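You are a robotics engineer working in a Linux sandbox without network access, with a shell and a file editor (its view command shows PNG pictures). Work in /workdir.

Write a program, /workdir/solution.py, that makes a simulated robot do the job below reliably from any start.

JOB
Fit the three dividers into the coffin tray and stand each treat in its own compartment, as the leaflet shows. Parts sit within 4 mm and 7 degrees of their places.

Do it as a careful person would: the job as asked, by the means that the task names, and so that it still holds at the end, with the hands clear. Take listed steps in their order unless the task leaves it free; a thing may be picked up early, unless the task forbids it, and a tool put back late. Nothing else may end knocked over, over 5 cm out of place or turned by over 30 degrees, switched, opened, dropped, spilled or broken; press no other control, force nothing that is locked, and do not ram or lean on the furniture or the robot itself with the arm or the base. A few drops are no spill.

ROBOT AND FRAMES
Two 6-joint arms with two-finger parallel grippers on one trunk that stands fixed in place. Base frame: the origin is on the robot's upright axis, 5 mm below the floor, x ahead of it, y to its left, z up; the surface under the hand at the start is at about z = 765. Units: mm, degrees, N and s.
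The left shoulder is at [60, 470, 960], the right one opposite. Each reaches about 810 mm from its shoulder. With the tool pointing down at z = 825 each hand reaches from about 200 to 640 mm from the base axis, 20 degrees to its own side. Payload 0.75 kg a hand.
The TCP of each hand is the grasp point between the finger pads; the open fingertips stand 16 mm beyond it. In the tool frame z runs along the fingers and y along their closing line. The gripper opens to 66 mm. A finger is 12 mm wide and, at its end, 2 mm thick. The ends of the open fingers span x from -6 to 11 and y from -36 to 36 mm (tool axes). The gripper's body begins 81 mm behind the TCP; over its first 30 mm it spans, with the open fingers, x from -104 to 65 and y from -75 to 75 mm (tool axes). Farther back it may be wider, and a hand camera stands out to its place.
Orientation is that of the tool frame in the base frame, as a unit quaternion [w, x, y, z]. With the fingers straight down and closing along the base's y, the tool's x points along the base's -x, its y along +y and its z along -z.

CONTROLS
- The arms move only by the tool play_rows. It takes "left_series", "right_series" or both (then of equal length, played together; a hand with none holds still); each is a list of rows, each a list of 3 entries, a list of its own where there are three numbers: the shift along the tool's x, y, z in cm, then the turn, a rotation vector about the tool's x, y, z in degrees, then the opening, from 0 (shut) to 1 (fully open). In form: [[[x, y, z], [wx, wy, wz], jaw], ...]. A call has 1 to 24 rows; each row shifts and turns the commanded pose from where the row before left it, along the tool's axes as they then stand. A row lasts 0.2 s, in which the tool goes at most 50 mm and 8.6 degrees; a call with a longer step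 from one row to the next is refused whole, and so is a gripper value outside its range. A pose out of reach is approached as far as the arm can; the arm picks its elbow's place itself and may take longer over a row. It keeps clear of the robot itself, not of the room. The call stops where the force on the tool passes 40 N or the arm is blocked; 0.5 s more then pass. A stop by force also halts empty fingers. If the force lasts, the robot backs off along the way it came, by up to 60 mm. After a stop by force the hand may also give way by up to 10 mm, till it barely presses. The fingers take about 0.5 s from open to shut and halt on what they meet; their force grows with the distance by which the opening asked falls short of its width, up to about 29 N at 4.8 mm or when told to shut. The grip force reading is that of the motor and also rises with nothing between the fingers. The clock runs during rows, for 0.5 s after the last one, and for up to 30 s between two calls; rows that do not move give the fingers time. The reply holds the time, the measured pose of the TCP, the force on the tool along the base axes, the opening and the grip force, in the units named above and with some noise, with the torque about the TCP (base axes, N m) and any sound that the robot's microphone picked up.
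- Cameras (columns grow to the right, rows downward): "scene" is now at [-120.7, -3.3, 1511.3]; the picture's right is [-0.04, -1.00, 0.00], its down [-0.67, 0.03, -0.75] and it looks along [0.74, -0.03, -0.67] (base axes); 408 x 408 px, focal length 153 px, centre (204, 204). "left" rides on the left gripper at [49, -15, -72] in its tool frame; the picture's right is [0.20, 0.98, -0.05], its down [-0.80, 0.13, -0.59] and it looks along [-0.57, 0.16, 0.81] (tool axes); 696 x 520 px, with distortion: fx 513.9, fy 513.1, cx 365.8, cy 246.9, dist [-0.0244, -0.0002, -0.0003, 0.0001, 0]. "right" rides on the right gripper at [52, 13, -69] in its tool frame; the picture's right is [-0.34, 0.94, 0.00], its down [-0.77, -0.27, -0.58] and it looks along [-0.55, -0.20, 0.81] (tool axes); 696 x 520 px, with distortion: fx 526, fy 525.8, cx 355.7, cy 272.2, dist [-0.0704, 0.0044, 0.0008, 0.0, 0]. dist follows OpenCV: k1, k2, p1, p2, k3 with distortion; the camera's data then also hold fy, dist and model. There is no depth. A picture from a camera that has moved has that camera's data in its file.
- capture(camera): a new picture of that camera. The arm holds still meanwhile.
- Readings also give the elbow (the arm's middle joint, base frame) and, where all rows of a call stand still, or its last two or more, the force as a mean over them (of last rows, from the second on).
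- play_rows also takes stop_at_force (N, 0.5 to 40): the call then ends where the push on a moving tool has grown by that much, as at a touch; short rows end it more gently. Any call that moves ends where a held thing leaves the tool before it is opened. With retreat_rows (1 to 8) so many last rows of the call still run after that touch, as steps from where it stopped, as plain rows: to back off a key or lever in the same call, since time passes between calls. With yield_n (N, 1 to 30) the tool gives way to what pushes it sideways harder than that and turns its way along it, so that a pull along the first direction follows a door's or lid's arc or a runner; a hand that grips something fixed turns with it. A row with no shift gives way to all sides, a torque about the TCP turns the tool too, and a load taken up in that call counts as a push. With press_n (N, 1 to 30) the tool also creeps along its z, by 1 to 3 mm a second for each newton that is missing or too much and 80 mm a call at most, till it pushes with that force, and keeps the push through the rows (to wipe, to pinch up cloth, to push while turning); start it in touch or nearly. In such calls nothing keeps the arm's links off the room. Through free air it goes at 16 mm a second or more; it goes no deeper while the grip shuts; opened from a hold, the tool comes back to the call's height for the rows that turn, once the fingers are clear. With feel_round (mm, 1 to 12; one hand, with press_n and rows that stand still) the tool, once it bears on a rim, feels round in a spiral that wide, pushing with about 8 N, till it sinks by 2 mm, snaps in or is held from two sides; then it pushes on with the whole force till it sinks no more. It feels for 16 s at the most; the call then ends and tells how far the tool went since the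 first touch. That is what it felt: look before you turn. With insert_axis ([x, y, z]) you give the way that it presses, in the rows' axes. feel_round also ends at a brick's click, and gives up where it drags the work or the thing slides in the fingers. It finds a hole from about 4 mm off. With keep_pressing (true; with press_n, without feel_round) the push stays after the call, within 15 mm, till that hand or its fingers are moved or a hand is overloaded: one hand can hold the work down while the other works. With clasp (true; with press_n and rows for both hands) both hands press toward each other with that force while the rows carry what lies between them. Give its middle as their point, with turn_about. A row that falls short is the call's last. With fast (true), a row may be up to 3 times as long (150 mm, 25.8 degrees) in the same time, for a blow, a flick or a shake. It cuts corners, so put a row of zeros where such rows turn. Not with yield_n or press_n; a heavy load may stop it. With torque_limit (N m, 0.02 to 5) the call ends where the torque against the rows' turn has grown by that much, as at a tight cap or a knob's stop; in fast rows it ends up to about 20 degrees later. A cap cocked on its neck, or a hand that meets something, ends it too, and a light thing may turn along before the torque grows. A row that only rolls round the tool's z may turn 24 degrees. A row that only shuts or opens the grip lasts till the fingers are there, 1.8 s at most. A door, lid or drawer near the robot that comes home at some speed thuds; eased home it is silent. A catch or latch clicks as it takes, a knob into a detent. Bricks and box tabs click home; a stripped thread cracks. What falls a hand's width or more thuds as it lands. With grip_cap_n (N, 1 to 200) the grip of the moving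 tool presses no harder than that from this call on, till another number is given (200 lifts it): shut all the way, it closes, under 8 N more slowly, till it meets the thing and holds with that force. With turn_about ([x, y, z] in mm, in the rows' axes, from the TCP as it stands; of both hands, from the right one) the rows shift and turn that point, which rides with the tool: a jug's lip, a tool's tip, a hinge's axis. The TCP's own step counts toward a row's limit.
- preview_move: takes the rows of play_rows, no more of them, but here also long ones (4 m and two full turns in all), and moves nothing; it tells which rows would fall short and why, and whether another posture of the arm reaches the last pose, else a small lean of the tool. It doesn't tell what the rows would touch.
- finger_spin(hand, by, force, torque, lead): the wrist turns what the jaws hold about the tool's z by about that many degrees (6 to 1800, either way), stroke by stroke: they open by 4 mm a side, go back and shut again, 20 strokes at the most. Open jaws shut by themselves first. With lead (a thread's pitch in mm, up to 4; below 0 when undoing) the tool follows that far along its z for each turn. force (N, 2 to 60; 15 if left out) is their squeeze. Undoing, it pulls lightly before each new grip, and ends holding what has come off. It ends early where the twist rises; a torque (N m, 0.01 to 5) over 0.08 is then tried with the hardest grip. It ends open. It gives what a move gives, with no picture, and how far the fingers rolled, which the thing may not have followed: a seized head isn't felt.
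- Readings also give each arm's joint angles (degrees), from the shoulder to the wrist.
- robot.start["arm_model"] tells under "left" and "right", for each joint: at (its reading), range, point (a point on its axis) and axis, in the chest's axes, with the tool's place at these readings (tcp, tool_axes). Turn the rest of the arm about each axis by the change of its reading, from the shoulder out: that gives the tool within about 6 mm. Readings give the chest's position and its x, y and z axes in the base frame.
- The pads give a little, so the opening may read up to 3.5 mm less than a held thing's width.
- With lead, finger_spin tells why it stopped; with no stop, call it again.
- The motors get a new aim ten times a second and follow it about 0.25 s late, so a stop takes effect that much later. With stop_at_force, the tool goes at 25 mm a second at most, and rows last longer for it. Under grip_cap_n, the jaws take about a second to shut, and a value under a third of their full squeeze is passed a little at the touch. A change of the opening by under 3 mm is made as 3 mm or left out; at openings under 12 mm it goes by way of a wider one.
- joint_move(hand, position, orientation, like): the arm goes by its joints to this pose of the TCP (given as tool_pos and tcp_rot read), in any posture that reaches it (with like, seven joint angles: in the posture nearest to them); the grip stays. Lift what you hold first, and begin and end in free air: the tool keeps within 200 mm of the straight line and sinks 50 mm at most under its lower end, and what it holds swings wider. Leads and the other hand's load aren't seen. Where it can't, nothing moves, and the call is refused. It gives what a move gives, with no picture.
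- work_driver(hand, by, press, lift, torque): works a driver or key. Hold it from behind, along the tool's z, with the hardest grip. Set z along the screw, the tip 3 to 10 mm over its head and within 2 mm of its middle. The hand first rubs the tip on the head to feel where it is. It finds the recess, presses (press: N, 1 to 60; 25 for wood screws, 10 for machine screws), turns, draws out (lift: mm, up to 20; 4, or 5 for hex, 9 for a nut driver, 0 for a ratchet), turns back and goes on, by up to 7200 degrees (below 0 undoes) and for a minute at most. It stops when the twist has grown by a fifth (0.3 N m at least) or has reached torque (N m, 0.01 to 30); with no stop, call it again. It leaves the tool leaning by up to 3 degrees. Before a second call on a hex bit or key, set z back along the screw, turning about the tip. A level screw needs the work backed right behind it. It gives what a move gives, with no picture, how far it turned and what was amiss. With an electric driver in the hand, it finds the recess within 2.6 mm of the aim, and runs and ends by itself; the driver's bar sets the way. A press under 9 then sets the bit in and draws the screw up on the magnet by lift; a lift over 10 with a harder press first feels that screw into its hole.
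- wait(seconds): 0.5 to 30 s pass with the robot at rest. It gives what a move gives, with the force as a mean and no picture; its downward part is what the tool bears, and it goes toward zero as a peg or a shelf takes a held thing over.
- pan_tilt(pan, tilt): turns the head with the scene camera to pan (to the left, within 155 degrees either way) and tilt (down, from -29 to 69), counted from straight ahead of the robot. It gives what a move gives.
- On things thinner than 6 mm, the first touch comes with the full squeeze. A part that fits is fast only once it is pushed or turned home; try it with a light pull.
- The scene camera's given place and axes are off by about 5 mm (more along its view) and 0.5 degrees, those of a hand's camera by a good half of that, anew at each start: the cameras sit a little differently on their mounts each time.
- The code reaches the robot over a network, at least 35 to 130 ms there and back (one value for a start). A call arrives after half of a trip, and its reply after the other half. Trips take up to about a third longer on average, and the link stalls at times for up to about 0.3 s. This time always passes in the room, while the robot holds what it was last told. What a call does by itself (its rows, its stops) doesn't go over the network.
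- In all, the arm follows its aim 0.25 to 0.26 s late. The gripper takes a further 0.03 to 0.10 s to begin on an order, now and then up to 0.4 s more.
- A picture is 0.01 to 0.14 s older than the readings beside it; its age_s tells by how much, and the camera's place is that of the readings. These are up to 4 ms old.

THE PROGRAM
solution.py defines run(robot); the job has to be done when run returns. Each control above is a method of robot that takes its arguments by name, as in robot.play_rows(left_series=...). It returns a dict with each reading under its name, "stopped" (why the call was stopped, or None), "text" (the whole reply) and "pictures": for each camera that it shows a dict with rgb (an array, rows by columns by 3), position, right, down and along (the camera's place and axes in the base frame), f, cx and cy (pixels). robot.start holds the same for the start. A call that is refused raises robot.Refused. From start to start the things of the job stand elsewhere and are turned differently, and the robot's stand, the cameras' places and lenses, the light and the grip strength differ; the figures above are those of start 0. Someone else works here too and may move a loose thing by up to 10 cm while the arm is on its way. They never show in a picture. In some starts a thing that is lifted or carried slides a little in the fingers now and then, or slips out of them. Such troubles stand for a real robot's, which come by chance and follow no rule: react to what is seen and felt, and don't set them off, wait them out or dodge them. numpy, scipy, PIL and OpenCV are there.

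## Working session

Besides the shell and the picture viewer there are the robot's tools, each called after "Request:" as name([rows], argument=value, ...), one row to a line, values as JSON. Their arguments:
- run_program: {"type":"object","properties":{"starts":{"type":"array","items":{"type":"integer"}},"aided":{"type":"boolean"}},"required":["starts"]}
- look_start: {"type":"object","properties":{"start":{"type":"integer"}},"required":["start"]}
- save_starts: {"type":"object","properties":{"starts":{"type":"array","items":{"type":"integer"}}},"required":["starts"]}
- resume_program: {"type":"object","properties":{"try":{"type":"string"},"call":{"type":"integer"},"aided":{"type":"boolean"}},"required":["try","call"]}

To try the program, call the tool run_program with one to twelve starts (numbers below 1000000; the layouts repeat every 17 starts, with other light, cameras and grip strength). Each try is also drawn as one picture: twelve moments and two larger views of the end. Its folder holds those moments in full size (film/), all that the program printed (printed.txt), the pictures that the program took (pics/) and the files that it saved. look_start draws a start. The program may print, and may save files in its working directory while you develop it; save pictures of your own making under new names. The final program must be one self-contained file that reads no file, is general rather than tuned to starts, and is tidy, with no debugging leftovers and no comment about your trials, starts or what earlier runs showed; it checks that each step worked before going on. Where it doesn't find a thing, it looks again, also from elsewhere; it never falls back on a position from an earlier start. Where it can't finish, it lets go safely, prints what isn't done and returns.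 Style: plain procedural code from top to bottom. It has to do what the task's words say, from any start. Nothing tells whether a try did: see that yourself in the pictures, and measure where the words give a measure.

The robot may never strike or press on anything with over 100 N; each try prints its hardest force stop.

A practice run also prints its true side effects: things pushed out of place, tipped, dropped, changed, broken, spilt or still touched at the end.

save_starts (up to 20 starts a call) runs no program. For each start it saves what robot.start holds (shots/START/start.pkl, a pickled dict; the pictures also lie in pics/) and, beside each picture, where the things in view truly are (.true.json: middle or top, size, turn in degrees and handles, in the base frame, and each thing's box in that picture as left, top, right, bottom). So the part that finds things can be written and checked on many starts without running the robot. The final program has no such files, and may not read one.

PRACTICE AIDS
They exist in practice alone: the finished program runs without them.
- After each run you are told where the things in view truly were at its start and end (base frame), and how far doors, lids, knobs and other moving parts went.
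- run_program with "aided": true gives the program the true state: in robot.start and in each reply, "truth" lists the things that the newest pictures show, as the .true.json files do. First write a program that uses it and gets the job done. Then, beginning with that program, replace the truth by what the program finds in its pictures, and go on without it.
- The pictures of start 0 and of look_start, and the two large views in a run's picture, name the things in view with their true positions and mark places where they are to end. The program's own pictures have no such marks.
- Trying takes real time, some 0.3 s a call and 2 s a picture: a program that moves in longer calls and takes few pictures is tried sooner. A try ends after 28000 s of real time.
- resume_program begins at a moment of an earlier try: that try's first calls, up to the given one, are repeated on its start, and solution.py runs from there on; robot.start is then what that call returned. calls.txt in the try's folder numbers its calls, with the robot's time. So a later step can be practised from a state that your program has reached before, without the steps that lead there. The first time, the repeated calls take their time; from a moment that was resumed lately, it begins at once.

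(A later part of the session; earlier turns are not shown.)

```bash
cd /workdir && cat dev/judge.py && python3 dev/judge.py runs/030.txt && cat runs/030_start85/printed.txt && ls runs/030_start85 && wc -l src/*
```

```text
# judge.py file : lines "start: tray x y z yaw, long, short, middle, ghost, marsh, cup, brownie, pumpkin"
import sys;sys.path.insert(0,'/workdir/dev')
from tools import *
for line in open(sys.argv[1]):
    i,r=line.split(':');v=[np.array(p.split(),float) for p in r.split(',')];s=shot_truth(int(i))['coffin tray']['size'][0]/269
    tr=frame(*v[0][:2],v[0][2]-RIM*s/2,rz=v[0][3]*DEG);d=[];a=[]
    for n,p in zip(PARTS,v[1:]):
        d.append(norm(apply(inv(tr),p[:3])-s*np.array([*PLACES[n][:2],FLOOR+SHAPES[n]['middle'][2]])))
        if len(p)>3: a.append(min(abs(wrap((p[3]-v[0][3]-k)*DEG-PLACES[n][2])) for k in like_turns(n))/DEG)
    print(i,'OK' if max(d)<4 and max(a)<7 else 'FAIL','mm',np.round(d,1),'max deg %.0f'%max(a))
81 OK mm [0.6 1.1 1.  1.1 0.9 2.1 1.1 0.3] max deg 1
82 OK mm [0.8 0.9 0.8 2.6 1.7 1.3 1.9 1.5] max deg 1
83 OK mm [1.4 1.7 1.1 1.3 1.3 1.4 1.7 0.8] max deg 1
84 OK mm [1.  1.  0.9 1.5 2.8 1.1 1.9 1.6] max deg 1
85 FAIL mm [1.1 0.9 1.5 2.2 4.  1.4 1.5 1.3] max deg 0
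86 OK mm [0.5 0.9 0.9 2.3 1.6 0.8 1.3 1.3] max deg 1
87 OK mm [0.8 0.3 0.6 2.6 1.  1.1 0.4 1.7] max deg 0
88 OK mm [1.  1.2 1.9 1.4 2.2 1.  1.7 1.3] max deg 0
89 OK mm [1.1 1.5 1.1 2.8 2.1 2.1 1.9 1.9] max deg 0
90 OK mm [1.6 1.1 2.5 1.4 2.  1.4 2.1 2. ] max deg 1
91 OK mm [1.4 0.8 2.  0.7 0.9 1.7 0.6 2.2] max deg 1
92 OK mm [0.9 1.3 1.7 1.5 2.3 2.1 0.9 1.6] max deg 2
All dividers and treats are in place.
calls.txt
film
film.png
pics
printed.txt
solution.py
   77 src/00_head.py
  132 src/10_geometry.py
  147 src/20_shapes.py
  136 src/30_estimate.py
  281 src/40_vision.py
   85 src/50_map.py
  163 src/55_hunt.py
  184 src/60_motion.py
  150 src/65_travel.py
  248 src/70_plan.py
  130 src/75_search.py
  362 src/80_job.py
 2095 total
```

```bash
cd /workdir && sed -n 1,520p solution.py
```

```text
"""Fits three dividers into the coffin tray and stands a treat in each compartment.

The scene camera gives a rough map. The hand cameras match the edges of known shapes, and one
Kalman filter keeps the places of the things together with the errors of arms and cameras.
One hand places each part while the other hand's camera watches; the job itself is at the end.
Lengths are mm and angles radians, unless a name or a comment says degrees.
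"""
from itertools import product

import cv2
import numpy as np
from numpy.linalg import inv, norm
from scipy.spatial import ConvexHull
from scipy.spatial.transform import Rotation

DEG = np.pi / 180
HANDS = ("left", "right")
OTHER = {"left": "right", "right": "left"}
FULL_GAP = 66.0
TOOL_DOWN = np.diag([-1.0, 1.0, -1.0])
PAD = np.array([2.7, 0.0, 11.0])  # middle of the finger pads in the tool frame

# Shapes at nominal size; their common scale is measured. A thing's frame is in the middle of its
# foot. The tray's x runs from its head to its foot, a divider's x along its length.
TRAY_OUTLINE = np.array([[-134.5, -54.6], [-64.9, -82.1], [134.5, -46.1],
                         [134.5, 46.1], [-64.9, 82.1], [-134.5, 54.6]])
WALL, FLOOR, RIM = 9.7, 9.05, 32.25
SLOT_WIDTH = 6.0
SLOT_END = {"long divider": 74.4, "short divider": 57.7}
HALF_LENGTH = {"long divider": 73.5, "short divider": 56.9, "middle divider": 86.0}
THICKNESS, HEIGHT, NOTCH = 4.95, 29.6, 15.4
DIVIDERS = tuple(HALF_LENGTH)

# A treat is a stack of convex lobes, each a profile of (radius, height) turned about z.
LOBES = {
    "marshmallow": [[(13.5, 0), (15.3, 1), (16, 3), (16.7, 29), (16.6, 33), (15.6, 35), (13.5, 35.9)]],
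    "ghost": [[(15, 0), (17.2, 2), (18, 5.5), (17.3, 9.5), (15.3, 13)],
              [(15, 14), (16, 17), (16.3, 20), (15.7, 23), (14, 26)],
              [(13.6, 27), (14.3, 31), (14.1, 35), (12.6, 39), (9.5, 42), (5, 44.5)],
              [(5, 44), (1.2, 49.8)]],
    "brownie": [[(15, 0), (16.5, 1), (17, 3), (18.1, 25), (17.7, 27.5), (16, 29.2), (10, 29.8)]],
    "cupcake": [[(14.5, 0), (15.2, 1), (18, 21)],
                [(17, 21), (18.7, 24.5), (17.5, 27.5), (12.8, 35), (6, 44), (2.5, 46.8)]],
    "pumpkin": [[(11.3, 0), (14.5, 2.5), (17.7, 8), (19.1, 15), (18.8, 21), (16.8, 27), (13, 31.3), (8, 33)],
                [(3.1, 32.5), (2.5, 39.8)]],
}
TREATS = tuple(LOBES)
ROUGHNESS = {"marshmallow": 0.5, "ghost": 0.5, "brownie": 0.5, "cupcake": 1.3, "pumpkin": 0.7}
GRIP_WIDTH = {"marshmallow": 33, "ghost": 30, "brownie": 37, "cupcake": 37, "pumpkin": 38}
GRIP_HEIGHT = {"marshmallow": 24, "ghost": 29, "brownie": 21, "cupcake": 23, "pumpkin": 18}
FACE = np.array([[-5.0, -13.3, 34.2], [5.0, -13.3, 34.2], [0, -14.0, 27.7]])  # the ghost's eyes and mouth

# Bounds of each thing's tints under neutral light.
WOOD = (0.05, -0.9, 3.7), (0.6, -0.2, 6)
COLOURS = {"marshmallow": ((-0.35, -0.75, 4.2), (0, -0.2, 6)), "ghost": ((-0.08, -0.18, 4.0), (0.1, 0.06, 6)),
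           "brownie": ((0.06, -0.25, 3.2), (0.35, 0.02, 5)), "cupcake": ((0.15, 0.4, 3.2), (0.6, 1.1, 6)),
           "pumpkin": ((0.25, -2.5, 3.5), (1.2, -0.5, 6))}
TOP_TINT = {"marshmallow": 0.22, "brownie": 0.11, "pumpkin": 0.27}  # their tops are less red or green than this

# The leaflet: its steps, and each part's x, y and turn in the tray's frame.
STEPS = (("long divider", "short divider"), ("middle divider",),
         ("ghost", "marshmallow"), ("cupcake", "brownie"), ("pumpkin",))
PLACES = {"long divider": (-51.8, 0, 90 * DEG), "short divider": (39.9, 0, 90 * DEG),
          "middle divider": (-35.8, 0, 0), "ghost": (-86.4, 29.6, 0),
          "marshmallow": (-86.4, -29.6, 0), "cupcake": (-4.9, 30.6, 0),
          "brownie": (-4.9, -30.6, 0), "pumpkin": (84.2, 0, 0)}
PARTS = sum(STEPS, ())
THINGS = ("tray",) + PARTS
SEARCH_ORDER = sorted(THINGS, key=lambda name: name == "ghost")  # white on white is hardest to see

TOLERANCE, ANGLE_TOLERANCE = 4.0, 7 * DEG
GOOD_FIT = 0.6  # a part that uses more than this share of the tolerances is placed anew
SOFT_GRIP = 3.5  # N, well under what dents a treat
SLANT = 10 * DEG  # of a cross divider that feels for its slots
PULL = 40.0  # how far the tray may be drawn toward the robot

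W = {}  # all that is known about the robot and the room; filled by begin()


# ---------------------------------------------------------------- geometry

def frame(x=0.0, y=0.0, z=0.0, rx=0.0, ry=0.0, rz=0.0):
    """A 4 x 4 pose from a shift and a rotation vector."""
    pose = np.eye(4)
    pose[:3, :3] = cv2.Rodrigues(np.array([rx, ry, rz], float))[0]
    pose[:3, 3] = x, y, z
    return pose


def unframe(pose):
    return np.r_[pose[:3, 3], Rotation.from_matrix(pose[:3, :3]).as_rotvec()]


def apply(pose, points):
    return np.asarray(points, float) @ pose[:3, :3].T + pose[:3, 3]


def wrap(angle):
    return (angle + np.pi) % (2 * np.pi) - np.pi


def heading(pose):
    return np.arctan2(pose[1, 0], pose[0, 0])


def tilt(pose):
    return np.arccos(np.clip(pose[2, 2], -1, 1))


def tool_pose(position, azimuth, lean):
    """Fingers down, then leaning so that they point toward the azimuth."""
    pose = frame(*position, rz=azimuth) @ frame(ry=-lean)
    pose[:3, :3] = pose[:3, :3] @ TOOL_DOWN
    return pose


def project(picture, points):
    """Pixels of points that are given in the camera's frame."""
    depth = np.maximum(points[..., 2], 1)
    x = np.clip(points[..., 0] / depth, -1.5, 1.5)
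    y = np.clip(points[..., 1] / depth, -1.5, 1.5)
    k1, k2, p1, p2, k3 = (float(k) for k in picture.get("dist", np.zeros(5)))
    r = x * x + y * y
    gain = 1 + r * (k1 + r * (k2 + r * k3))
    u = picture["f"] * (x * gain + 2 * p1 * x * y + p2 * (r + 2 * x * x))
    v = picture.get("fy", picture["f"]) * (y * gain + p1 * (r + 2 * y * y) + 2 * p2 * x * y)
    return np.stack([u + picture["cx"] - 0.5, v + picture["cy"] - 0.5], -1)


def given_camera(picture):
    pose = frame(*picture["position"])
    axes = np.array([picture["right"], picture["down"], picture["along"]]).T
    pose[:3, :3] = Rotation.from_matrix(axes).as_matrix()
    return pose


def box(xs, ys, zs):
    return np.array([[x, y, z] for x in xs for y in ys for z in zs], float)


def disc(radius, step, zs):
    """A grid of points within the radius of the z axis."""
    steps = np.arange(-(radius // step), radius // step + 1) * step
    points = box(steps, steps, zs)
    return points[norm(points[:, :2], axis=1) <= radius]


def solid(points):
    """The bounding planes of the convex hull of the points."""
    return np.unique(ConvexHull(points).equations.round(5), axis=0)


def placed(solids, pose, size=1.0):
    back = inv(pose)
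    return [planes * [1, 1, 1, size] @ back for planes in solids]


def hidden(points, eye, solids, grow=-0.15):
    """Which of the points the solids hide from the eye."""
    covered = np.zeros(len(points), bool)
    for planes in solids:
        rate = (eye - points) @ planes[:, :3].T
        rate[np.abs(rate) < 1e-9] = 1e-9
        cross = (grow - planes[:, 3] - points @ planes[:, :3].T) / rate
        enter = np.where(rate < 0, cross, 0).max(1).clip(0)
        covered |= enter < np.where(rate > 0, cross, 1).min(1).clip(None, 1)
    return covered


def gaps(points, solids):
    """Each point's distance from the nearest solid, below zero inside it."""
    if not solids:
        return np.full(len(points), 1e3)
    planes = np.vstack(solids)
    starts = np.cumsum([0] + [len(s) for s in solids[:-1]])
    return np.maximum.reduceat(planes[:, :3] @ points.T + planes[:, 3:], starts).min(0)


# ---------------------------------------------------------------- kinematics

# The range in which each joint works well: not stretched out, not folded against the body.
LIMITS = np.array([[-120, -40, 26, -110, 12, -166], [120, 69, 142, 110, 122, 166]]) * DEG


def forward(hand, q):
    ahead, up, forearm, wrist = W["links"]
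    return (frame(*W["shoulder"][hand], rz=q[0]) @ frame(ry=q[1]) @ frame(ahead, 0, up, ry=q[2])
            @ frame(z=forearm, rz=q[3]) @ frame(ry=q[4]) @ frame(z=wrist, rz=q[5]))


def inverse(hand, pose):
    """Joint angles with the elbow up; out of reach, those of the stretched arm."""
    ahead, up, forearm, wrist = W["links"]
    upper, crook = np.hypot(ahead, up), np.arctan2(ahead, up)
    to = pose[:3, 3] - wrist * pose[:3, 2] - W["shoulder"][hand]
    far = np.clip(norm(to), 50, upper + forearm - 1e-6)
    waist = np.arctan2(to[1], to[0])
    inner = np.arccos((upper ** 2 + far ** 2 - forearm ** 2) / (2 * upper * far))
    shoulder = np.arctan2(norm(to[:2]), to[2]) - inner - crook
    elbow = np.arccos((far ** 2 - upper ** 2 - forearm ** 2) / (2 * upper * forearm)) + crook
    rest = frame(ry=-shoulder - elbow) @ frame(rz=-waist) @ pose
    return np.array([waist, shoulder, elbow, np.arctan2(rest[1, 2], rest[0, 2]), tilt(rest),
                     np.arctan2(rest[2, 1], -rest[2, 0])])


def joint_room(hand, pose):
    """Degrees that the tightest joint has to spare at this pose, below zero out of reach."""
    q = inverse(hand, pose) - W["x"][AT[hand, "joints"]]
    return min((q - LIMITS[0]).min(), (LIMITS[1] - q).min()) / DEG


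# ---------------------------------------------------------------- shapes

def sample_edges(segments, density=3.0):
    """Points along the segments, with their directions and their segments' numbers."""
    points, directions, numbers = [], [], []
    for number, (a, b) in enumerate(np.array(segments, float)):
        length = norm(b - a)
        count = max(2, int(density * np.sqrt(length)))
        points.append(a + np.outer(np.arange(1, count + 1) / (count + 1), b - a))
        directions.append(np.tile((b - a) / length, (count, 1)))
        numbers += [number] * count
    return np.vstack(points), np.vstack(directions), np.array(numbers)


def tray_shape():
    outer = TRAY_OUTLINE
    along = np.roll(outer, -1, 0) - outer
    inward = np.c_[-along[:, 1], along[:, 0]] / norm(along, axis=1)[:, None]
    inner = np.array([outer[i] + np.linalg.solve([inward[i - 1], inward[i]], [WALL, WALL])
                      for i in range(6)])
    segments, solids = [], [solid([[*p, z] for p in outer for z in (0, FLOOR)])]
    for i in range(6):
        for ring, z in ((outer, 0), (outer, RIM), (inner, RIM), (inner, FLOOR)):
            segments.append(([*ring[i - 1], z], [*ring[i], z]))
        segments.append(([*outer[i], 0], [*outer[i], RIM]))
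        wall = (outer[i - 1], outer[i], inner[i - 1], inner[i])
        solids.append(solid([[*p, z] for p in wall for z in (0, RIM)]))
    for name, end in SLOT_END.items():
        cheeks = PLACES[name][0] + np.array([-0.5, 0.5]) * SLOT_WIDTH
        for side in (-1, 1):
            segments.append([[x, side * end, RIM] for x in cheeks])
            for x in cheeks:
                y = side * np.interp(x, inner[[4, 3], 0], inner[[4, 3], 1])
                segments += [([x, y, RIM], [x, side * end, RIM]), ([x, y, RIM], [x, y, FLOOR])]
    edges = sample_edges(segments)
    return {"edges": edges, "solids": solids, "cloud": edges[0][::6], "middle": np.array([0, 0, RIM / 2]),
            "core": np.c_[inner, np.full(6, RIM / 2)]}


def divider_shape(name):
    half, side, cut, bevel = HALF_LENGTH[name], THICKNESS / 2, SLOT_WIDTH / 2, 1.5
    notch = [(-cut - bevel, 0), (-cut, bevel), (-cut, NOTCH), (cut, NOTCH), (cut, bevel), (cut + bevel, 0)]
    bottom, top = [], [(-x, HEIGHT - z) for x, z in notch]
    if name == "middle divider":
        bottom = [(PLACES[cross][0] - PLACES[name][0] + x, z) for cross in SLOT_END for x, z in notch]
        top = []
    outline = ([(-half, bevel), (bevel - half, 0)] + bottom
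               + [(half - bevel, 0), (half, bevel), (half, HEIGHT)] + top + [(-half, HEIGHT)])
    segments = []
    for (x, z), (x2, z2) in zip(outline, outline[1:] + outline[:1]):
        if np.hypot(x2 - x, z2 - z) > 3:
            segments += [([x, y, z], [x2, y, z2]) for y in (-side, side)]
        if z == HEIGHT:
            segments.append(([x, -side, z], [x, side, z]))
    return {"edges": sample_edges(segments),
            "solids": [solid(box((-half, half), (-side, side), (0, HEIGHT)))],
            "cloud": box(np.linspace(-half, half, 15), (0,), (0, HEIGHT / 2, HEIGHT)),
            "middle": np.array([0, 0, HEIGHT / 2]), "core": box(np.linspace(16 - half, half - 16, 4), (0,), (8, 24))}


def revolve(profile, count):
    turn = np.arange(count) * 2 * np.pi / count
    return np.array([[r * np.cos(a), r * np.sin(a), z] for r, z in profile for a in turn])


def treat_shape(name):
    profile = [point for lobe in LOBES[name] for point in lobe]
    return {"lobes": [revolve(lobe, 60) for lobe in LOBES[name]],
            "solids": [solid(revolve(profile, 10))], "cloud": revolve(profile, 8),
            "middle": np.array([0, 0, profile[-1][1] / 2]), "core": revolve([(8, 0.65 * profile[-1][1])], 6)}


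def silhouette(lobes, rims, eye):
    """Points, directions and arc numbers of a treat's outline as seen from the eye, and of these rims."""
    sight = -eye / norm(eye)
    across = np.linalg.svd(sight[None])[2][1:]

    def flat(points):
        return (1000 * (points - eye) @ across.T / ((points - eye) @ sight)[:, None]).astype("f4")

    rings = [lobe[cv2.convexHull(flat(lobe), returnPoints=False)[:, 0]] for lobe in lobes]
    points, directions = [], []
    for number, ring in enumerate(rings + rims):
        loop = np.vstack([ring, ring[:1]])
        way = np.r_[0, np.cumsum(norm(np.diff(flat(loop), axis=0), axis=1))] * norm(eye) / 1000
        marks = np.arange(0.5, way[-1], 1.2)
        on = np.stack([np.interp(marks, way, c) for c in loop.T], -1)
        along = np.diff(loop, axis=0)[np.searchsorted(way, marks) - 1]
        others = [flat(other) for other in rings if other is not ring and number < len(rings)]
        free = [all(cv2.pointPolygonTest(o, p.tolist(), False) < 0 for o in others) for p in flat(on)]
        points.append(on[free])
        directions.append((along / norm(along, axis=1)[:, None])[free])
    points = np.vstack(points)
    return points, np.vstack(directions), np.arange(len(points)) // 15


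def visible_edges(name, eye):
    shape = SHAPES[name]
    if name in TREATS:
        sole = [revolve(LOBES[name][0][:1], 60)] if name == "pumpkin" and eye[2] < -0.2 * norm(eye) else []
        return silhouette(shape["lobes"], sole, eye)
    seen = ~hidden(shape["edges"][0], eye, shape["solids"])
    return tuple(part[seen] for part in shape["edges"])


def fingertip_edges(gap):
    """The outline of the fingertips as their own hand's camera sees it."""
    lines = np.array([[(-2.16, 0.1, 16), (-10.64, 2.43, -8)], [(-2.16, 0.1, 16), (7.59, 0.1, 16)],
                      [(7.59, 2.62, 16), (12.52, 12.9, -8)]]) + [0, gap / 2, 0]
    return sample_edges(np.vstack([lines, lines * [1, -1, 1]]), 5.0)


def finger_section(gap, back):
    """Corners of one finger's cross-section, so far back from its tip."""
    flare = min(back, 58)
    return box((-3.5 - 0.36 * flare, 8.3 + 0.28 * flare),
               (gap / 2 + 0.08 * flare, gap / 2 + 2.5 + 0.37 * flare), (16 - back,))


def hand_parts(hand, gap):
    """Corners of the hand's convex parts: two fingers, camera, rail, housing and wrist."""
    finger = np.vstack([finger_section(gap, back) for back in (0, 58, 97)])
    eye = apply(W["bracket"][hand], box((-11, 11), (-11, 11), (-22, 0)))
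    return [finger, finger * [1, -1, 1], eye, box((-22, 22), (-75, 75), (-112, -81)),
            box((-106, -30), (-26, 26), (-160, -98)), box((-40, 36), (-36, 36), (-230, -112))]


def hand_shape(hand, gap):
    """The hand's solids, and points on its surface that are densest at the fingertips."""
    key = (hand, round(gap))
    if key not in W["hand shapes"]:
        parts = hand_parts(hand, gap)
        finger = np.vstack([finger_section(gap, back) for back in (0, 4, 8, 12, 16, 20, 25, 31, 38, 47, 58, 75)])
        finger = np.vstack([finger, (finger[1::4] + finger[3::4]) / 2])
        body = [np.unique(((p[:, None] + p) / 2).reshape(-1, 3).round(2), axis=0) for p in parts[2:]]
        W["hand shapes"][key] = [solid(p) for p in parts], np.vstack([finger, finger * [1, -1, 1]] + body)
    return W["hand shapes"][key]


def hand_solids(hand):
    return placed(hand_shape(hand, W["gap"][hand])[0], where(hand))


SHAPES = {"tray": tray_shape(), **{name: divider_shape(name) for name in DIVIDERS},
          **{name: treat_shape(name) for name in TREATS}}


# ---------------------------------------------------------------- the estimate

# The filter's state: table height and scale, then six numbers for each of these.
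BLOCKS = [(hand, part) for hand in HANDS for part in ("joints", "mount", "flex")] + list(THINGS)
AT = {block: slice(2 + 6 * i, 8 + 6 * i) for i, block in enumerate(BLOCKS)}
FLEX = np.array([0.8, 0.8, 0.8, 0.2 * DEG, 0.2 * DEG, 0.2 * DEG])


def doubt(sideways, up, tipped, turned):
    """Standard deviations of a pose, from mm and degrees."""
    return np.array([sideways, sideways, up, tipped * DEG, tipped * DEG, turned * DEG])


def loosen(block, spread):
    W["P"][AT[block], AT[block]] += np.diag(spread ** 2)


def scale():
    return W["x"][1]


def table_z():
    return W["x"][0]


def where(name, x=None):
    """The true pose of the table, a hand's tool or a thing."""
    x = W["x"] if x is None else x
    if name == "table":
        return frame(z=x[0])
    if name in HANDS:
        return forward(name, W["q"][name] + x[AT[name, "joints"]]) @ frame(*x[AT[name, "flex"]])
    return where(W["on"][name], x) @ W["base"][name] @ frame(*x[AT[name]])


def camera(hand, x=None):
    x = W["x"] if x is None else x
    return where(hand, x) @ W["bracket"][hand] @ frame(*x[AT[hand, "mount"]])


def middle(name):
    return apply(where(name), SHAPES[name]["middle"] * scale())


def upright(name):
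    return tilt(where(name)) < 20 * DEG


def put(name, carrier, pose, spread):
    """Begins a thing's estimate anew, riding on the table, the tray or a hand."""
    W["base"][name] = inv(where(carrier)) @ pose
    W["on"][name] = carrier
    W["x"][AT[name]] = 0
    W["P"][AT[name], :] = 0
    W["P"][:, AT[name]] = 0
    loosen(name, spread)


def snapshot():
    return {key: W[key].copy() for key in ("x", "P", "q", "on", "base")}


def restore(state):
    W.update({key: value.copy() for key, value in state.items()})


def turn_estimate(name, angle):
    """Turns a thing's frame about its own axis, with all that is known of it."""
    change = np.eye(len(W["x"]))
    change[AT[name], AT[name]] = np.kron(np.eye(2), frame(rz=-angle)[:3, :3])
    W["base"][name] = W["base"][name] @ frame(rz=angle)
    W["x"], W["P"] = change @ W["x"], change @ W["P"] @ change.T


def held_by(hand):
    return next((name for name, carrier in W["on"].items() if carrier == hand), None)


def thing_solids(but=()):
    return [planes for name in W["on"] if name not in but
            for planes in placed(SHAPES[name]["solids"], where(name), scale())]


def cloud(name):
    return apply(where(name), SHAPES[name]["cloud"] * scale())


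def over_tray(points):
    """Whether any of the points lies within the tray's outline."""
    return gaps(apply(inv(where("tray")), points) * [1, 1, 0] / scale() + [0, 0, 3], SHAPES["tray"]["solids"]).min() < 0


def note_joints(hand, reading):
    """Takes a new reading; the farther the arm went, the less is known of how it flexes."""
    q = inverse(hand, reading)
    way = np.abs(q - W["q"][hand]).max()
    if way > 0.15 * DEG:
        keep = 0.93 * np.exp(-way / (40 * DEG))
        block = AT[hand, "flex"]
        W["x"][block] *= keep
        W["P"][block, :] *= keep
        W["P"][:, block] *= keep
        loosen((hand, "flex"), FLEX * np.sqrt(1 - keep ** 2))
    W["q"][hand] = q


def expected(hand, name):
    """A nominal shape's pose before the hand's camera, and how it depends on the state."""
    def before_camera(x):
        pose = inv(camera(hand, x)) @ where(name, x)
        if name != hand:
            pose[:3, 3] /= x[1]
        return pose

    x = W["x"]
    pose = before_camera(x)
    back = inv(pose)
    slopes = np.zeros((6, len(x)))
    chain = (hand, name, W["on"].get(name))
    blocks = [AT[b] for b in BLOCKS if b in chain or b[0] in chain]
    for i in np.r_[tuple([slice(0, 2)] + blocks)]:
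        nudged = x.copy()
        nudged[i] += 1e-5
        change = back @ before_camera(nudged)
        slopes[:, i] = np.r_[change[:3, 3], change[2, 1], change[0, 2], change[1, 0]] / 1e-5
    return pose, slopes


def fuse(slopes, prior, fit):
    """The Kalman update for a shape that was fitted under this prior."""
    cross = W["P"] @ slopes.T
    W["x"] += cross @ np.linalg.solve(prior, fit["shift"])
    W["P"] -= cross @ np.linalg.solve(np.eye(6) + fit["information"] @ prior, fit["information"]) @ cross.T
    W["P"] = (W["P"] + W["P"].T) / 2


# ---------------------------------------------------------------- matching edges

RADII = (24, 12, 6, 3, 1.5)  # px by which the levels of the edge maps forgive a miss
UNSEEN = 90  # an edge map's value where the picture tells nothing
FIT_NOISE = np.diag(doubt(0.1, 0.1, 0.05, 0.05) ** 2)


def finger_mask(picture, hand):
    """The pixels that the hand's own fingers cover."""
    mask = np.zeros(picture["rgb"].shape[:2], "u1")
    share = np.linspace(0, 1, 30)[:, None, None, None]
    for finger in hand_parts(hand, W["gap"][hand])[:2]:
        hull = apply(inv(camera(hand)) @ where(hand), finger)
        points = (hull[:, None] * share + hull * (1 - share)).reshape(-1, 3)
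        points = points[np.abs(points[:, :2]).max(1) < 1.45 * points[:, 2]]
        cv2.fillConvexPoly(mask, cv2.convexHull(project(picture, points).astype("i4")), 1)
    return cv2.dilate(mask, np.ones((11, 11), "u1")) > 0


def prepare(picture, hand):
    """A view: the picture with its gradients and, for twelve directions, maps of sharp edges."""
    image = cv2.GaussianBlur(np.log(np.asarray(picture["rgb"], "f4") + 40), (0, 0), 0.8)
    gx, gy = cv2.Scharr(image, -1, 1, 0) / 32, cv2.Scharr(image, -1, 0, 1) / 32
    mean = np.full((1, 3), 1 / 3, "f4")
    xx, xy, yy = (cv2.GaussianBlur(cv2.transform(g, mean), (0, 0), 0.7) for g in (gx * gx, gx * gy, gy * gy))
    turns = [(float(np.cos(a)), float(np.sin(a))) for a in np.arange(12) * np.pi / 12]
```

```bash
cd /workdir && sed -n 520,1030p solution.py
```

```text
    turns = [(float(np.cos(a)), float(np.sin(a))) for a in np.arange(12) * np.pi / 12]
    slope = [np.sqrt(np.maximum(xx * c * c + xy * 2 * c * s + yy * s * s, 0)) for c, s in turns]
    maps = np.zeros((len(RADII), 12) + xx.shape, "u1")
    for k in range(12):
        ground = np.maximum(cv2.GaussianBlur(slope[k], (0, 0), 3), 2 * slope[k - 6])
        ridge = np.maximum(slope[k] - ground - 0.002, 0)
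        ridge = (255 * ridge / (ridge + 0.008)).astype("u1")
        for level, radius in enumerate(RADII):
            size = int(radius / 2) * 2 + 1
            maps[level, k] = cv2.blur(cv2.dilate(ridge, np.ones((size, size), "u1")), (size, size))
    return dict(picture, hand=hand, q=W["q"][hand], gx=gx, gy=gy, maps=maps, mask=finger_mask(picture, hand))


def pixel_index(view, uv):
    """Rows and columns of these pixels, and which of them show the room."""
    rows, columns = view["mask"].shape
    u, v = np.rint(uv[..., 0]).astype(int), np.rint(uv[..., 1]).astype(int)
    row, column = v.clip(4, rows - 5), u.clip(4, columns - 5)
    return row, column, (row == v) & (column == u) & ~view["mask"][row, column]


def edge_support(view, level, uv, normal):
    """From 0 to 1, how much of an edge with that normal lies at each pixel."""
    row, column, shown = pixel_index(view, uv)
    direction = np.rint(np.arctan2(normal[..., 1], normal[..., 0]) * 12 / np.pi).astype(int) % 12
    return np.where(shown, view["maps"][level][direction, row, column], UNSEEN) / 255


def linearise(view, pose, points, directions):
    """Pixels and normals of edge points, and their motion along the normals with the pose."""
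    uv = project(view, apply(pose, points))
    along = project(view, apply(pose, points + 0.1 * directions)) - uv
    normal = np.c_[-along[:, 1], along[:, 0]] / (norm(along, axis=1)[:, None] + 1e-9)
    moved = [project(view, apply(pose @ frame(*step), points)) - uv for step in 1e-4 * np.eye(6)]
    return uv, normal, np.stack([(m * normal).sum(1) for m in moved], -1) / 1e-4


def search(view, pose, prior, points, directions, finest):
    """The change of pose that lays the edges best on the picture's, by ever finer sampling."""
    uv, normal, motion = linearise(view, pose, points, directions)
    spread = np.sqrt(((motion @ prior) * motion).sum(1))
    size = np.array(view["mask"].shape[::-1])
    near = (np.abs(uv - size / 2) < size / 2 + spread[:, None]).all(1)
    keep = np.flatnonzero(near & ((spread > 10) | pixel_index(view, uv)[2]))
    if len(keep) < 8:
        return np.zeros(6)
    keep = keep[::1 + len(keep) // 300]
    points, normal, motion = points[keep].astype("f4"), normal[keep], motion[keep]
    first = min(sum(radius > 1.2 * np.median(spread[keep]) for radius in RADII), finest - 1)
    firmness, random = inv(prior), W["random"]
    count = 3000 if first < 2 else 1000
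    tries = random.standard_normal((count, 6)) @ np.linalg.cholesky(prior).T
    tries *= np.linspace(0, 1.6, count)[:, None]
    for level in np.repeat(np.arange(first, finest + 1), 3):
        turns = (pose[:3, :3] @ Rotation.from_rotvec(tries[:, 3:]).as_matrix()).astype("f4")
        seen = points @ turns.transpose(0, 2, 1) + apply(pose, tries[:, :3]).astype("f4")[:, None]
        score = edge_support(view, level, project(view, seen), normal).mean(1) * min(len(points), 150)
        best = tries[np.argsort(0.5 * ((tries @ firmness) * tries).sum(1) - score)[:40]]
        step = np.linalg.cholesky(inv(2 * firmness + motion.T @ motion * 6 / len(points) / RADII[level] ** 2))
        tries = np.vstack([best, np.repeat(best, 10, 0) + random.standard_normal((400, 6)) @ step.T])
    return best[0]


def nearest_edges(view, uv, normal, reach):
    """How far along each normal the picture's edge lies, and how clear it is."""
    way = np.arange(-reach - 1, reach + 1.01, 0.5)
    along = np.c_[normal[:, 1], -normal[:, 0]]
    slope = 0
    for aside in (-1.5, 0, 1.5):
        at = ((uv + aside * along)[:, None] + way[:, None] * normal[:, None]).astype("f4")
        slope = slope + cv2.remap(view["gx"], at, None, cv2.INTER_CUBIC) * normal[:, None, :1]
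        slope = slope + cv2.remap(view["gy"], at, None, cv2.INTER_CUBIC) * normal[:, None, 1:]
    slope = np.sqrt((slope ** 2).mean(2)) / 3
    way, before, here, after = way[2:-2], slope[:, 1:-3], slope[:, 2:-2], slope[:, 3:-1]
    merit = ((here >= before) & (here > after)) * here / (here + 0.02) * np.exp(-(way / reach) ** 2)
    peak = np.arange(len(uv)), merit.argmax(1)
    before, here, after = before[peak], here[peak], after[peak]
    fine = (0.25 * (before - after) / np.minimum(before - 2 * here + after, -1e-9)).clip(-0.5, 0.5)
    return way[peak[1]] + fine, (merit[peak] > 0) * here ** 2 / (here ** 2 + 0.015 ** 2)


def fit_edges(view, pose, prior, edges_from, roughness=0.0):
    """Fits a shape whose visible edges edges_from(pose) gives. None if too little is in view."""
    slack = max(1.0, roughness * view["f"] / norm(pose[:3, 3]))
    points, directions, _ = edges_from(pose)
    if len(points) < 12:
        return None
    shift = search(view, pose, prior, points, directions, 4 if slack < 1.5 else 3)
    points, directions, numbers = edges_from(pose @ frame(*shift))
    firmness = inv(prior)
    for reach in np.array([4, 3, 2, 2]) * slack:
        uv, normal, motion = linearise(view, pose @ frame(*shift), points, directions)
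        shown = pixel_index(view, uv)[2]
        if shown.sum() < 12:
            return None
        motion, edge = motion[shown], numbers[shown]
        offset, clear = nearest_edges(view, uv[shown], normal[shown], reach)
        step = np.zeros(6)
        for _ in range(4):
            weight = clear / (1 + ((offset - motion @ step) / (0.35 * reach)) ** 2) ** 2
            weight /= slack ** 2 * (0.4 ** 2 + 0.3 ** 2 * np.bincount(edge, weight)[edge])
            information = motion.T @ (motion * weight[:, None])
            step = np.linalg.solve(information + firmness, motion.T @ (weight * offset) - firmness @ shift)
        shift = unframe(frame(*shift) @ frame(*step))
    more_than_grain = edge_support(view, 2, uv, normal)[shown].mean() > 0.42
    good = (np.abs(offset - motion @ step) < 1.2 * slack) & (clear > 0.25) & more_than_grain
    return {"shift": shift, "information": information, "quality": good.mean(), "good": good,
            "points": points[shown], "uv": uv[shown]}


def screens_for(view, name):
    """The solids that may hide a thing, in the camera's frame."""
    return placed(thing_solids({name, *W["lost"]}) + hand_solids(OTHER[view["hand"]]), inv(camera(view["hand"])))


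def squashing(name):
    """The map that squashes a soft treat's shape as the fingers that hold it do."""
    hand = W["on"][name]
    if name not in TREATS or name == "ghost" or hand not in HANDS:
        return np.eye(4)
    axes = inv(where(name)) @ where(hand)
    axes[:3, 3] = SHAPES[name]["middle"]
    return axes @ np.diag([1, np.clip((W["gap"][hand] + 1.2) / width(name), 0.7, 1), 1, 1]) @ inv(axes)


def fit_thing(view, name):
    """Fits a thing near its estimate, and updates the estimate if the fit is good."""
    def edges_from(at):
        points, directions, numbers = visible_edges(name, inv(at @ squash)[:3, 3])
        points = apply(squash, points)
        seen = ~hidden(apply(at, points) * scale(), np.zeros(3), screens, -0.4)
        return points[seen], directions[seen] @ squash[:3, :3].T, numbers[seen]

    screens, squash = screens_for(view, name), squashing(name)
    pose, slopes = expected(view["hand"], name)
    prior = slopes @ W["P"] @ slopes.T + FIT_NOISE
    fit = fit_edges(view, pose, prior, edges_from, ROUGHNESS.get(name, 0.0))
    if fit is None or len(fit["good"]) < 30:
        return None
    if fit["quality"] > 0.6:
        fuse(slopes, prior, fit)
    return fit


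def fit_views(views, name):
    """Fits a thing in these views; tells for each edge point in sight whether it was seen."""
    fits = [fit_thing(view, name) for view in views]
    return np.array([good for fit in fits if fit for good in fit["good"]])


def allow_slide(name, way, turn):
    """Widens a held part's estimate by a slide between the pads, in mm and degrees."""
    tool = inv(where(name)) @ where(W["on"][name]) @ frame(*PAD)
    x, y, z, pad = tool[:3].T
    slides = np.array([np.r_[way * x, 0, 0, 0], np.r_[way * z, 0, 0, 0], turn * DEG * np.r_[np.cross(pad, y), y]])
    W["P"][AT[name], AT[name]] += slides.T @ slides


def track(views, name):
    """Updates a thing from the views. True if it was seen, False if missed, None if unclear."""
    before, held = snapshot(), W["on"][name] in HANDS
    good = fit_views(views, name)
    if len(good) == 0:
        return None
    for enough, leeway in ((0.75, 1), (0.5 * held, 3)):
        if good.mean() >= enough or (name in DIVIDERS and W["on"][name] == "tray"):
            break
        steady = snapshot()
        restore(before)
        if held:
            allow_slide(name, 5 * leeway, 8 * leeway)
        else:
            loosen(name, doubt(6, 0, 0, 4 * (name not in TREATS)) if upright(name) else doubt(5, 5, 5, 5))
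        again = fit_views(views, name)
        if len(again) > 50 and again.mean() > max(0.7, good.mean() + 0.15):
            good = again
        else:
            restore(steady)
    if good.mean() > 0.6:
        return True
    return False if good.mean() < 0.45 and len(good) > 60 else None


def face_votes(view, pose, turns, screens):
    """How much the dark marks on the ghost speak for each of these turns of it."""
    gray = cv2.GaussianBlur(np.mean(view["rgb"], 2, dtype="f4"), (0, 0), 0.8) + 5
    pixels_per_mm = view["f"] / norm(pose[:3, 3])
    size = int(3 * pixels_per_mm) * 2 + 1
    spots = 1 - gray / cv2.morphologyEx(gray, cv2.MORPH_CLOSE, np.ones((size, size), "u1"))
    spots = cv2.GaussianBlur(spots, (0, 0), pixels_per_mm)
    marks = np.vstack([apply(frame(rz=turn), FACE * scale()) for turn in turns])
    sight = inv(pose)[:3, 3] - marks
    facing = (sight * marks)[:, :2].sum(1) / norm(sight, axis=1) / norm(marks[:, :2], axis=1)
    row, column, shown = pixel_index(view, project(view, apply(pose, marks)))
    shown &= ~hidden(apply(pose, marks), np.zeros(3), screens, 1)
    votes = np.clip(2 * facing - 0.3, 0, 1) * (spots[row, column] - 0.17) - 0.002 * facing
    return (votes * shown).reshape(len(turns), -1).sum(1)


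def notch_votes(view, pose, turns, screens):
    """How much the notches of the middle divider speak for each of these turns of it."""
    votes = []
    for turn in turns:
        at = pose @ frame(rz=turn)
        eye = inv(at)[:3, 3]
        points, directions, _ = visible_edges("middle divider", eye / scale())
        notch = (np.abs(points[:, 0]) < HALF_LENGTH["middle divider"] - 3) & (np.abs(points[:, 2] - 10) < 9)
        uv, normal, _ = linearise(view, at, points * scale(), directions)
        notch &= pixel_index(view, uv)[2] & ~hidden(apply(at, points * scale()), np.zeros(3), screens)
        votes.append(np.sum((edge_support(view, 3, uv, normal) - 0.3)[notch]) * (eye[1] / norm(eye)) ** 2)
    return np.array(votes)


def read_turn(view, name):
    """Turns the estimate of the ghost or the middle divider the way that its marks have shown."""
    if name == "ghost" and not upright(name):
        return
    votes = W["votes"][name]
    turns = np.linspace(0, 2 * np.pi, len(votes), endpoint=False)
    count = face_votes if name == "ghost" else notch_votes
    votes = votes + count(view, inv(camera(view["hand"])) @ where(name), turns, screens_for(view, name))
    turn_estimate(name, turns[votes.argmax()])
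    W["votes"][name] = np.roll(votes, -votes.argmax())


def take(hand):
    picture = W["robot"].capture(camera=hand)["pictures"][hand]
    note_joints(hand, given_camera(picture) @ inv(W["bracket"][hand]))
    return prepare(picture, hand)


def look(hands, *names):
    """Takes pictures and updates the tray and the named things. Gives the views and what was seen."""
    views = [take(hand) for hand in hands]
    seen = {name: track(views, name) for name in dict.fromkeys(("tray",) + names) if name in W["on"]}
    W["lost"] |= {name for name in seen if seen[name] is False and W["on"][name] not in HANDS}
    W["lost"] -= {name for name in seen if seen[name]}
    for view, name in product(views, W["votes"]):
        if seen.get(name):
            read_turn(view, name)
    return views, seen


def find_own_fingers(view):
    """Measures how the camera sits on its hand, by the open fingertips."""
    hand = view["hand"]
    pose, slopes = expected(hand, hand)
    prior = slopes @ W["P"] @ slopes.T + np.diag(doubt(0.3, 0.4, 0.15, 0.15) ** 2)
    unmasked = dict(view, mask=np.zeros_like(view["mask"]))
    fit = fit_edges(unmasked, pose, prior, lambda _: fingertip_edges(FULL_GAP))
    if fit is None or fit["quality"] < 0.8:
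        return False
    fuse(slopes, prior, fit)
    return True


# ---------------------------------------------------------------- the rough map

MAP_STEP = 4.0
MAP = np.stack(np.meshgrid(np.arange(150, 850, MAP_STEP), np.arange(-720, 720, MAP_STEP), indexing="ij"), -1)


def tints(rgb, blur):
    """For each pixel, the logarithms of red against green, of blue against green and of light."""
    image = cv2.GaussianBlur(np.log(np.asarray(rgb, "f4") + 12), (0, 0), blur)
    return np.dstack([image[..., ::2] - image[..., 1:2], image.mean(2)])


def top_view(picture):
    """Maps of the warmth and the light of the table top, from a picture of the scene camera."""
    points = np.dstack([MAP, np.full(MAP.shape[:2], table_z() + 15)])
    uv = project(picture, apply(inv(given_camera(picture)), points)).astype("f4")
    top = cv2.remap(tints(picture["rgb"], 0.5), uv, None, cv2.INTER_LINEAR, borderMode=cv2.BORDER_REPLICATE)
    return top[..., 0] - top[..., 1], top[..., 2]


def patches(image, half_length, half_width, centre):
    """The three places round the centre where an oblong of this size stands out best on all sides."""
    score = np.full(image.shape, -np.inf)
    steps = np.arange(-48, 49) * MAP_STEP
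    for turn in np.arange(0, 180, 10) * DEG:
        u, v, _ = apply(frame(rz=turn), box(steps, steps, (0,))).T.reshape(3, len(steps), -1)
        ends, flanks = np.abs(u) - half_length, np.abs(v) - half_width
        areas = [(ends < 0) & (flanks < 0)]
        areas += [(np.abs(ends - 30) < 15) & (flanks < 10) & (side * u > 0) for side in (-1, 1)]
        areas += [(np.abs(flanks - 30) < 15) & (ends < 10) & (side * v > 0) for side in (-1, 1)]
        inside, *sides = [cv2.filter2D(image, -1, area / area.sum()) for area in areas]
        score = np.maximum(score, inside - (np.max(sides, 0) + np.mean(sides, 0)) / 2)
    reach = np.min([norm(MAP - W["shoulder"][hand][:2], axis=2) for hand in HANDS], 0)
    score -= np.maximum(norm((MAP - centre) / [120, 330], axis=2) - 1, 0) / 5
    score[(reach > 720) | (MAP[..., 0] < 250)] = -np.inf
    found = []
    for _ in range(3):
        found.append(MAP.reshape(-1, 2)[score.argmax()])
        score[norm(MAP - found[-1], axis=2) < 150] = -np.inf
    return found


def room_behind_edge(warmth):
    """A map of how far each place lies behind the table's near edge, where cloth meets floor."""
    near = np.abs(MAP[..., 1] - where("tray")[1, 3]) < 300
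    edges = []
    for turn in np.arange(-30, 31, 1.5) * DEG:
        inward = np.array([np.cos(turn), np.sin(turn)])
        depth = MAP[near] @ inward
        for edge in (cloud("tray")[:, :2] @ inward).min() - np.arange(40, 260, MAP_STEP):
            floor, cloth = (warmth[near][np.abs(depth - edge - offset) < 12] for offset in (-12, 12))
            edges.append(((floor.sum() - len(floor) * cloth.sum() / (len(cloth) + 1)), edge, turn))
    _, edge, turn = max(edges)
    return MAP @ [np.cos(turn), np.sin(turn)] - edge


def read_map(picture):
    """Where the holder and the slab seem to be, and maps of whiteness and of the table's extent."""
    warmth, light = top_view(picture)
    places = np.c_[MAP.reshape(-1, 2), np.full(warmth.size, table_z() + 3)]
    tray = gaps(places, placed(SHAPES["tray"]["solids"], where("tray"), scale())).reshape(warmth.shape)
    behind = room_behind_edge(warmth)
    rest = (tray > 18) & (behind > 0)
    wood, white = (np.clip(image - np.median(image[rest & (tray < 70)]), 0, most) * rest
                   for image, most in ((warmth, 0.6), (light, 0.9)))
    centre = where("tray")[:2, 3]
    return patches(wood, 55, 50, centre), patches(white, 95, 62, centre), white, behind


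def note_bare_cloth(picture, leeway):
    """Keeps how far the cloth reaches round each place, up to holder, slab and the table's edge."""
    holders, slabs, white, behind = read_map(picture)
    W["stores"] = [next((hint for hint in hints if norm(hint - last) < leeway), last)
                   for hints, last in zip((holders, slabs), W["stores"])]
    from_holder, from_slab = (norm(MAP - store, axis=2) for store in W["stores"])
    on_slab = (cv2.medianBlur(white, 5) > 0.7 * np.percentile(white[from_slab < 60], 70)) & (from_slab < 150)
    bare = ~on_slab & (from_holder > 75) & (behind > 10)
    W["bare"] = cv2.distanceTransform(bare.astype("u1"), cv2.DIST_L2, 5) * MAP_STEP


def bare_room(points):
    rows, columns = np.rint((points[:, :2] - MAP[0, 0]) / MAP_STEP).astype(int).T
    return W["bare"][rows.clip(0, MAP.shape[0] - 1), columns.clip(0, MAP.shape[1] - 1)]


# ---------------------------------------------------------------- searching the hands' pictures

def view_tints(view):
    """A view's tints, without the cast that the most common colour, that of the cloth, shows."""
    if "tints" not in view:
        image = tints(view["rgb"], 1.5)
        samples = image[::4, ::4, :2].reshape(-1, 2)
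        cast = np.median(samples, 0)
        for _ in range(15):
            cast = np.average(samples, 0, np.exp(-((samples - cast) ** 2).sum(1) / 0.01) + 1e-12)
        view["tints"] = image - np.r_[cast, 0].astype("f4")
    return view["tints"]


def colour_match(view, name):
    """From 0 to 1, how well each pixel has the thing's colour."""
    beyond = view_tints(view) - view_tints(view).clip(*np.array(COLOURS.get(name, WOOD), "f4"))
    return np.exp(-(beyond ** 2) @ np.array([100, 50, 6], "f4"))


def vacant(name, pose):
    """Whether a thing at this pose would be clear of the others, and hug nothing but the tray's floor."""
    core = apply(pose, SHAPES[name]["core"] * scale())
    rooms = [gaps(core, [planes]) for planes in thing_solids({name, *W["lost"]})]
    return all(room.min() > 0 for room in rooms) and all(np.median(room) > 6 for room in rooms[1:])


def candidates(view, name, poses, spots, count):
    """Of these poses at these spots, the ones at which the view best shows the thing."""
    to_camera, colour = inv(camera(view["hand"])), colour_match(view, name)
    core = SHAPES[name]["core"] * scale()
    shifts = (spots @ to_camera[:3, :3].T).astype("f4")
    scored = []
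    for pose in poses:
        at = to_camera @ pose
        row, column, shown = pixel_index(view, project(view, apply(at, core).astype("f4") + shifts[:, None]))
        likeness = np.where(shown, colour[row, column], 0.4).mean(1)
        keep = np.flatnonzero(likeness > max(0.45, 0.7 * likeness.max()))
        if len(keep) == 0:
            continue
        at = to_camera @ frame(*spots[keep].mean(0)) @ pose
        points, directions, _ = visible_edges(name, inv(at)[:3, 3] / scale())
        normal = linearise(view, at, points * scale(), directions)[1]
        points = apply(to_camera @ pose, points * scale()).astype("f4")
        for stride in (1 + len(points) // 50, 1):
            uv = project(view, points[::stride] + shifts[keep, None])
            score = edge_support(view, 1 if name == "tray" else 2, uv, normal[::stride]).mean(1) + 0.4 * likeness[keep]
            order = np.argsort(-score)[:60]
            keep, score = keep[order], score[order]
        scored += [(merit, spot, pose) for merit, spot in zip(score, spots[keep])]
    found = []
    for _, spot, pose in sorted(scored, key=lambda entry: -entry[0])[:400]:
        pose = frame(*spot) @ pose
        if len(found) < count and all(apart(pose, other) > 9 for other in found) and vacant(name, pose):
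            found.append(pose)
    return found


def end_vote(view, name):
    """From -1 to 1, whether the end of a treat that faces the camera has the tint that it should."""
    at, centre = inv(camera(view["hand"])) @ where(name), SHAPES[name]["middle"]
    eye = inv(at)[:3, 3] - centre
    facing = eye[2] / norm(eye)
    points = apply(at, disc(3, 1, (1.95 * centre[2] * (facing > 0),)) * scale())
    row, column, shown = pixel_index(view, project(view, points))
    if not shown.all() or hidden(points, np.zeros(3), screens_for(view, name)).any():
        return 0
    tint = np.percentile(np.abs(view_tints(view)[row, column, 0]), 30)
    return facing * np.clip(4 - 4 * tint / TOP_TINT[name], -1, 1)


def revisit(view):
    note_joints(view["hand"], forward(view["hand"], view["q"]))


def evidence(views, name):
    """Fits a thing in all these views. Gives the share of its edges that they show, and their end votes.

    Ends and notches count most, for they tell the dividers apart.
    """
    shown, sought, ends = 0, 30, 0
    for view in views:
        revisit(view)
        fit = fit_thing(view, name)
        if fit is None:
            continue
        weight, z = np.ones(len(fit["good"])), fit["points"][:, 2]
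        if name in DIVIDERS:
            weight = np.where(z > HEIGHT - 1, 0.6, 3 * (z > (12 if name in SLOT_END else 1)))
        shown, sought = shown + weight @ fit["good"], sought + weight.sum()
        if name in TOP_TINT:
            ends += end_vote(view, name) / len(views)
    return shown / sought, ends


def standing_guesses(name, radius):
    """Poses and shifts of them at which a standing thing is tried, and how far off the best may be."""
    turns = [frame(rz=turn * DEG) for turn in range(0, 180 if name in SLOT_END else 360, 3)]
    if name == "tray":
        return turns, disc(radius, 5, (-15, 0, 15)), doubt(12, 0, 0, 4)
    if name in DIVIDERS:
        return turns, disc(radius, 3, (5,)), doubt(6, 3, 0.3, 3)
    return [frame(*spot) for spot in disc(radius + 20, 30, (6,))], disc(22, 2.5, (0,)), doubt(5, 3, 0.3, 0)


def fallen_guesses(name, radius):
    """The same for a part that lies or leans anyhow."""
    centred = frame(*-SHAPES[name]["middle"] * scale())
    if name in DIVIDERS:
        rolls = (0, 55, 90, 125) + (() if name in SLOT_END else (-55, -90, -125))
        poses = [frame(rz=turn * DEG) @ frame(rx=roll * DEG) @ centred for turn in range(0, 360, 3) for roll in rolls]
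        return poses, disc(radius, 3, (5, 17, 29)), doubt(8, 8, 8, 5)
    lies = [(0, 180)] + list(product(range(0, 360, 15), (100, 135) if name == "pumpkin" else (90,)))
    poses = [frame(*spot, rz=turn * DEG) @ frame(ry=tip * DEG) @ centred
             for spot in disc(radius + 20, 30, (21,)) for turn, tip in lies]
    return poses, disc(22, 2.5, (0,)), doubt(5, 5, 10, 0)


def note_found(name):
    """A part that was found in the tray rides on it from now on, a standing treat on its floor."""
    W["lost"].discard(name)
    if name in PARTS and over_tray(middle(name)[None]):
        height = where(name)[2, 3] - where("tray")[2, 3] - FLOOR * scale()
        if name in TREATS and tilt(where(name)) < 3 * DEG and abs(height) < 7:
            put(name, "tray", frame(z=-height) @ where(name), doubt(2.5, 0.4, 0.5, 0))
        else:
            put(name, "tray", where(name), doubt(1.5, 1.5, 2, 2 * (name in DIVIDERS)))


def hunt(views, name, centre, radius):
    """Searches one hand's latest views for a thing near the centre. True if it was found."""
    hand, before = views[0]["hand"], snapshot()
    origin, results = frame(*centre[:2], table_z()), [(0, before)]
    rounds = ((standing_guesses, 5, 0.7 if name in DIVIDERS and name in before["on"] else 0.62, 0),
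              (fallen_guesses, 9, 0.78 if name in DIVIDERS else 0.67, 0.05))
    for guesses, count, enough, handicap in rounds:
        poses, spots, spread = guesses(name, radius)
        for first, view in enumerate(views):
            restore(before)
            W["q"][hand] = view["q"]
            for pose in candidates(view, name, [origin @ pose for pose in poses], spots, count):
                restore(before)
                pose[2, 3] = table_z() if name == "tray" else pose[2, 3]
                put(name, "table", pose, spread)
                share, ends = evidence(views[first:] + views[:first], name)
                if share > enough and vacant(name, where(name)):
                    results.append((share - handicap + min(0.15 * ends, 0.3 * ends), snapshot()))
        merit, best = max(results, key=lambda result: result[0])
        if merit > 0.85 or name not in before["on"] or name == "tray":
            break
    restore(best)
    if best is not before and name in W["votes"]:
        W["votes"][name] *= 0
        for view in views:
            revisit(view)
            if track([view], name):
                read_turn(view, name)
    note_joints(hand, forward(hand, before["q"][hand]))
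    if best is not before:
        note_found(name)
    return best is not before


# ---------------------------------------------------------------- moving

STIFFNESS = np.array([80, 80, 80, 40, 40, 10]) * 1000.0  # N mm per radian
HAND_LOAD = (0, 0, -2.85), (11, 0, -84)  # the weight that the motors don't allow for, and its place
SAG = np.array([0, 0.22, 0, 0, 0, 0]) * DEG  # how far each joint usually rests past its aim
PLAY = np.array([0.3, 0.76, 0.37, 0.08, 0.08, 0.2]) * DEG  # how far friction keeps it short of that
```

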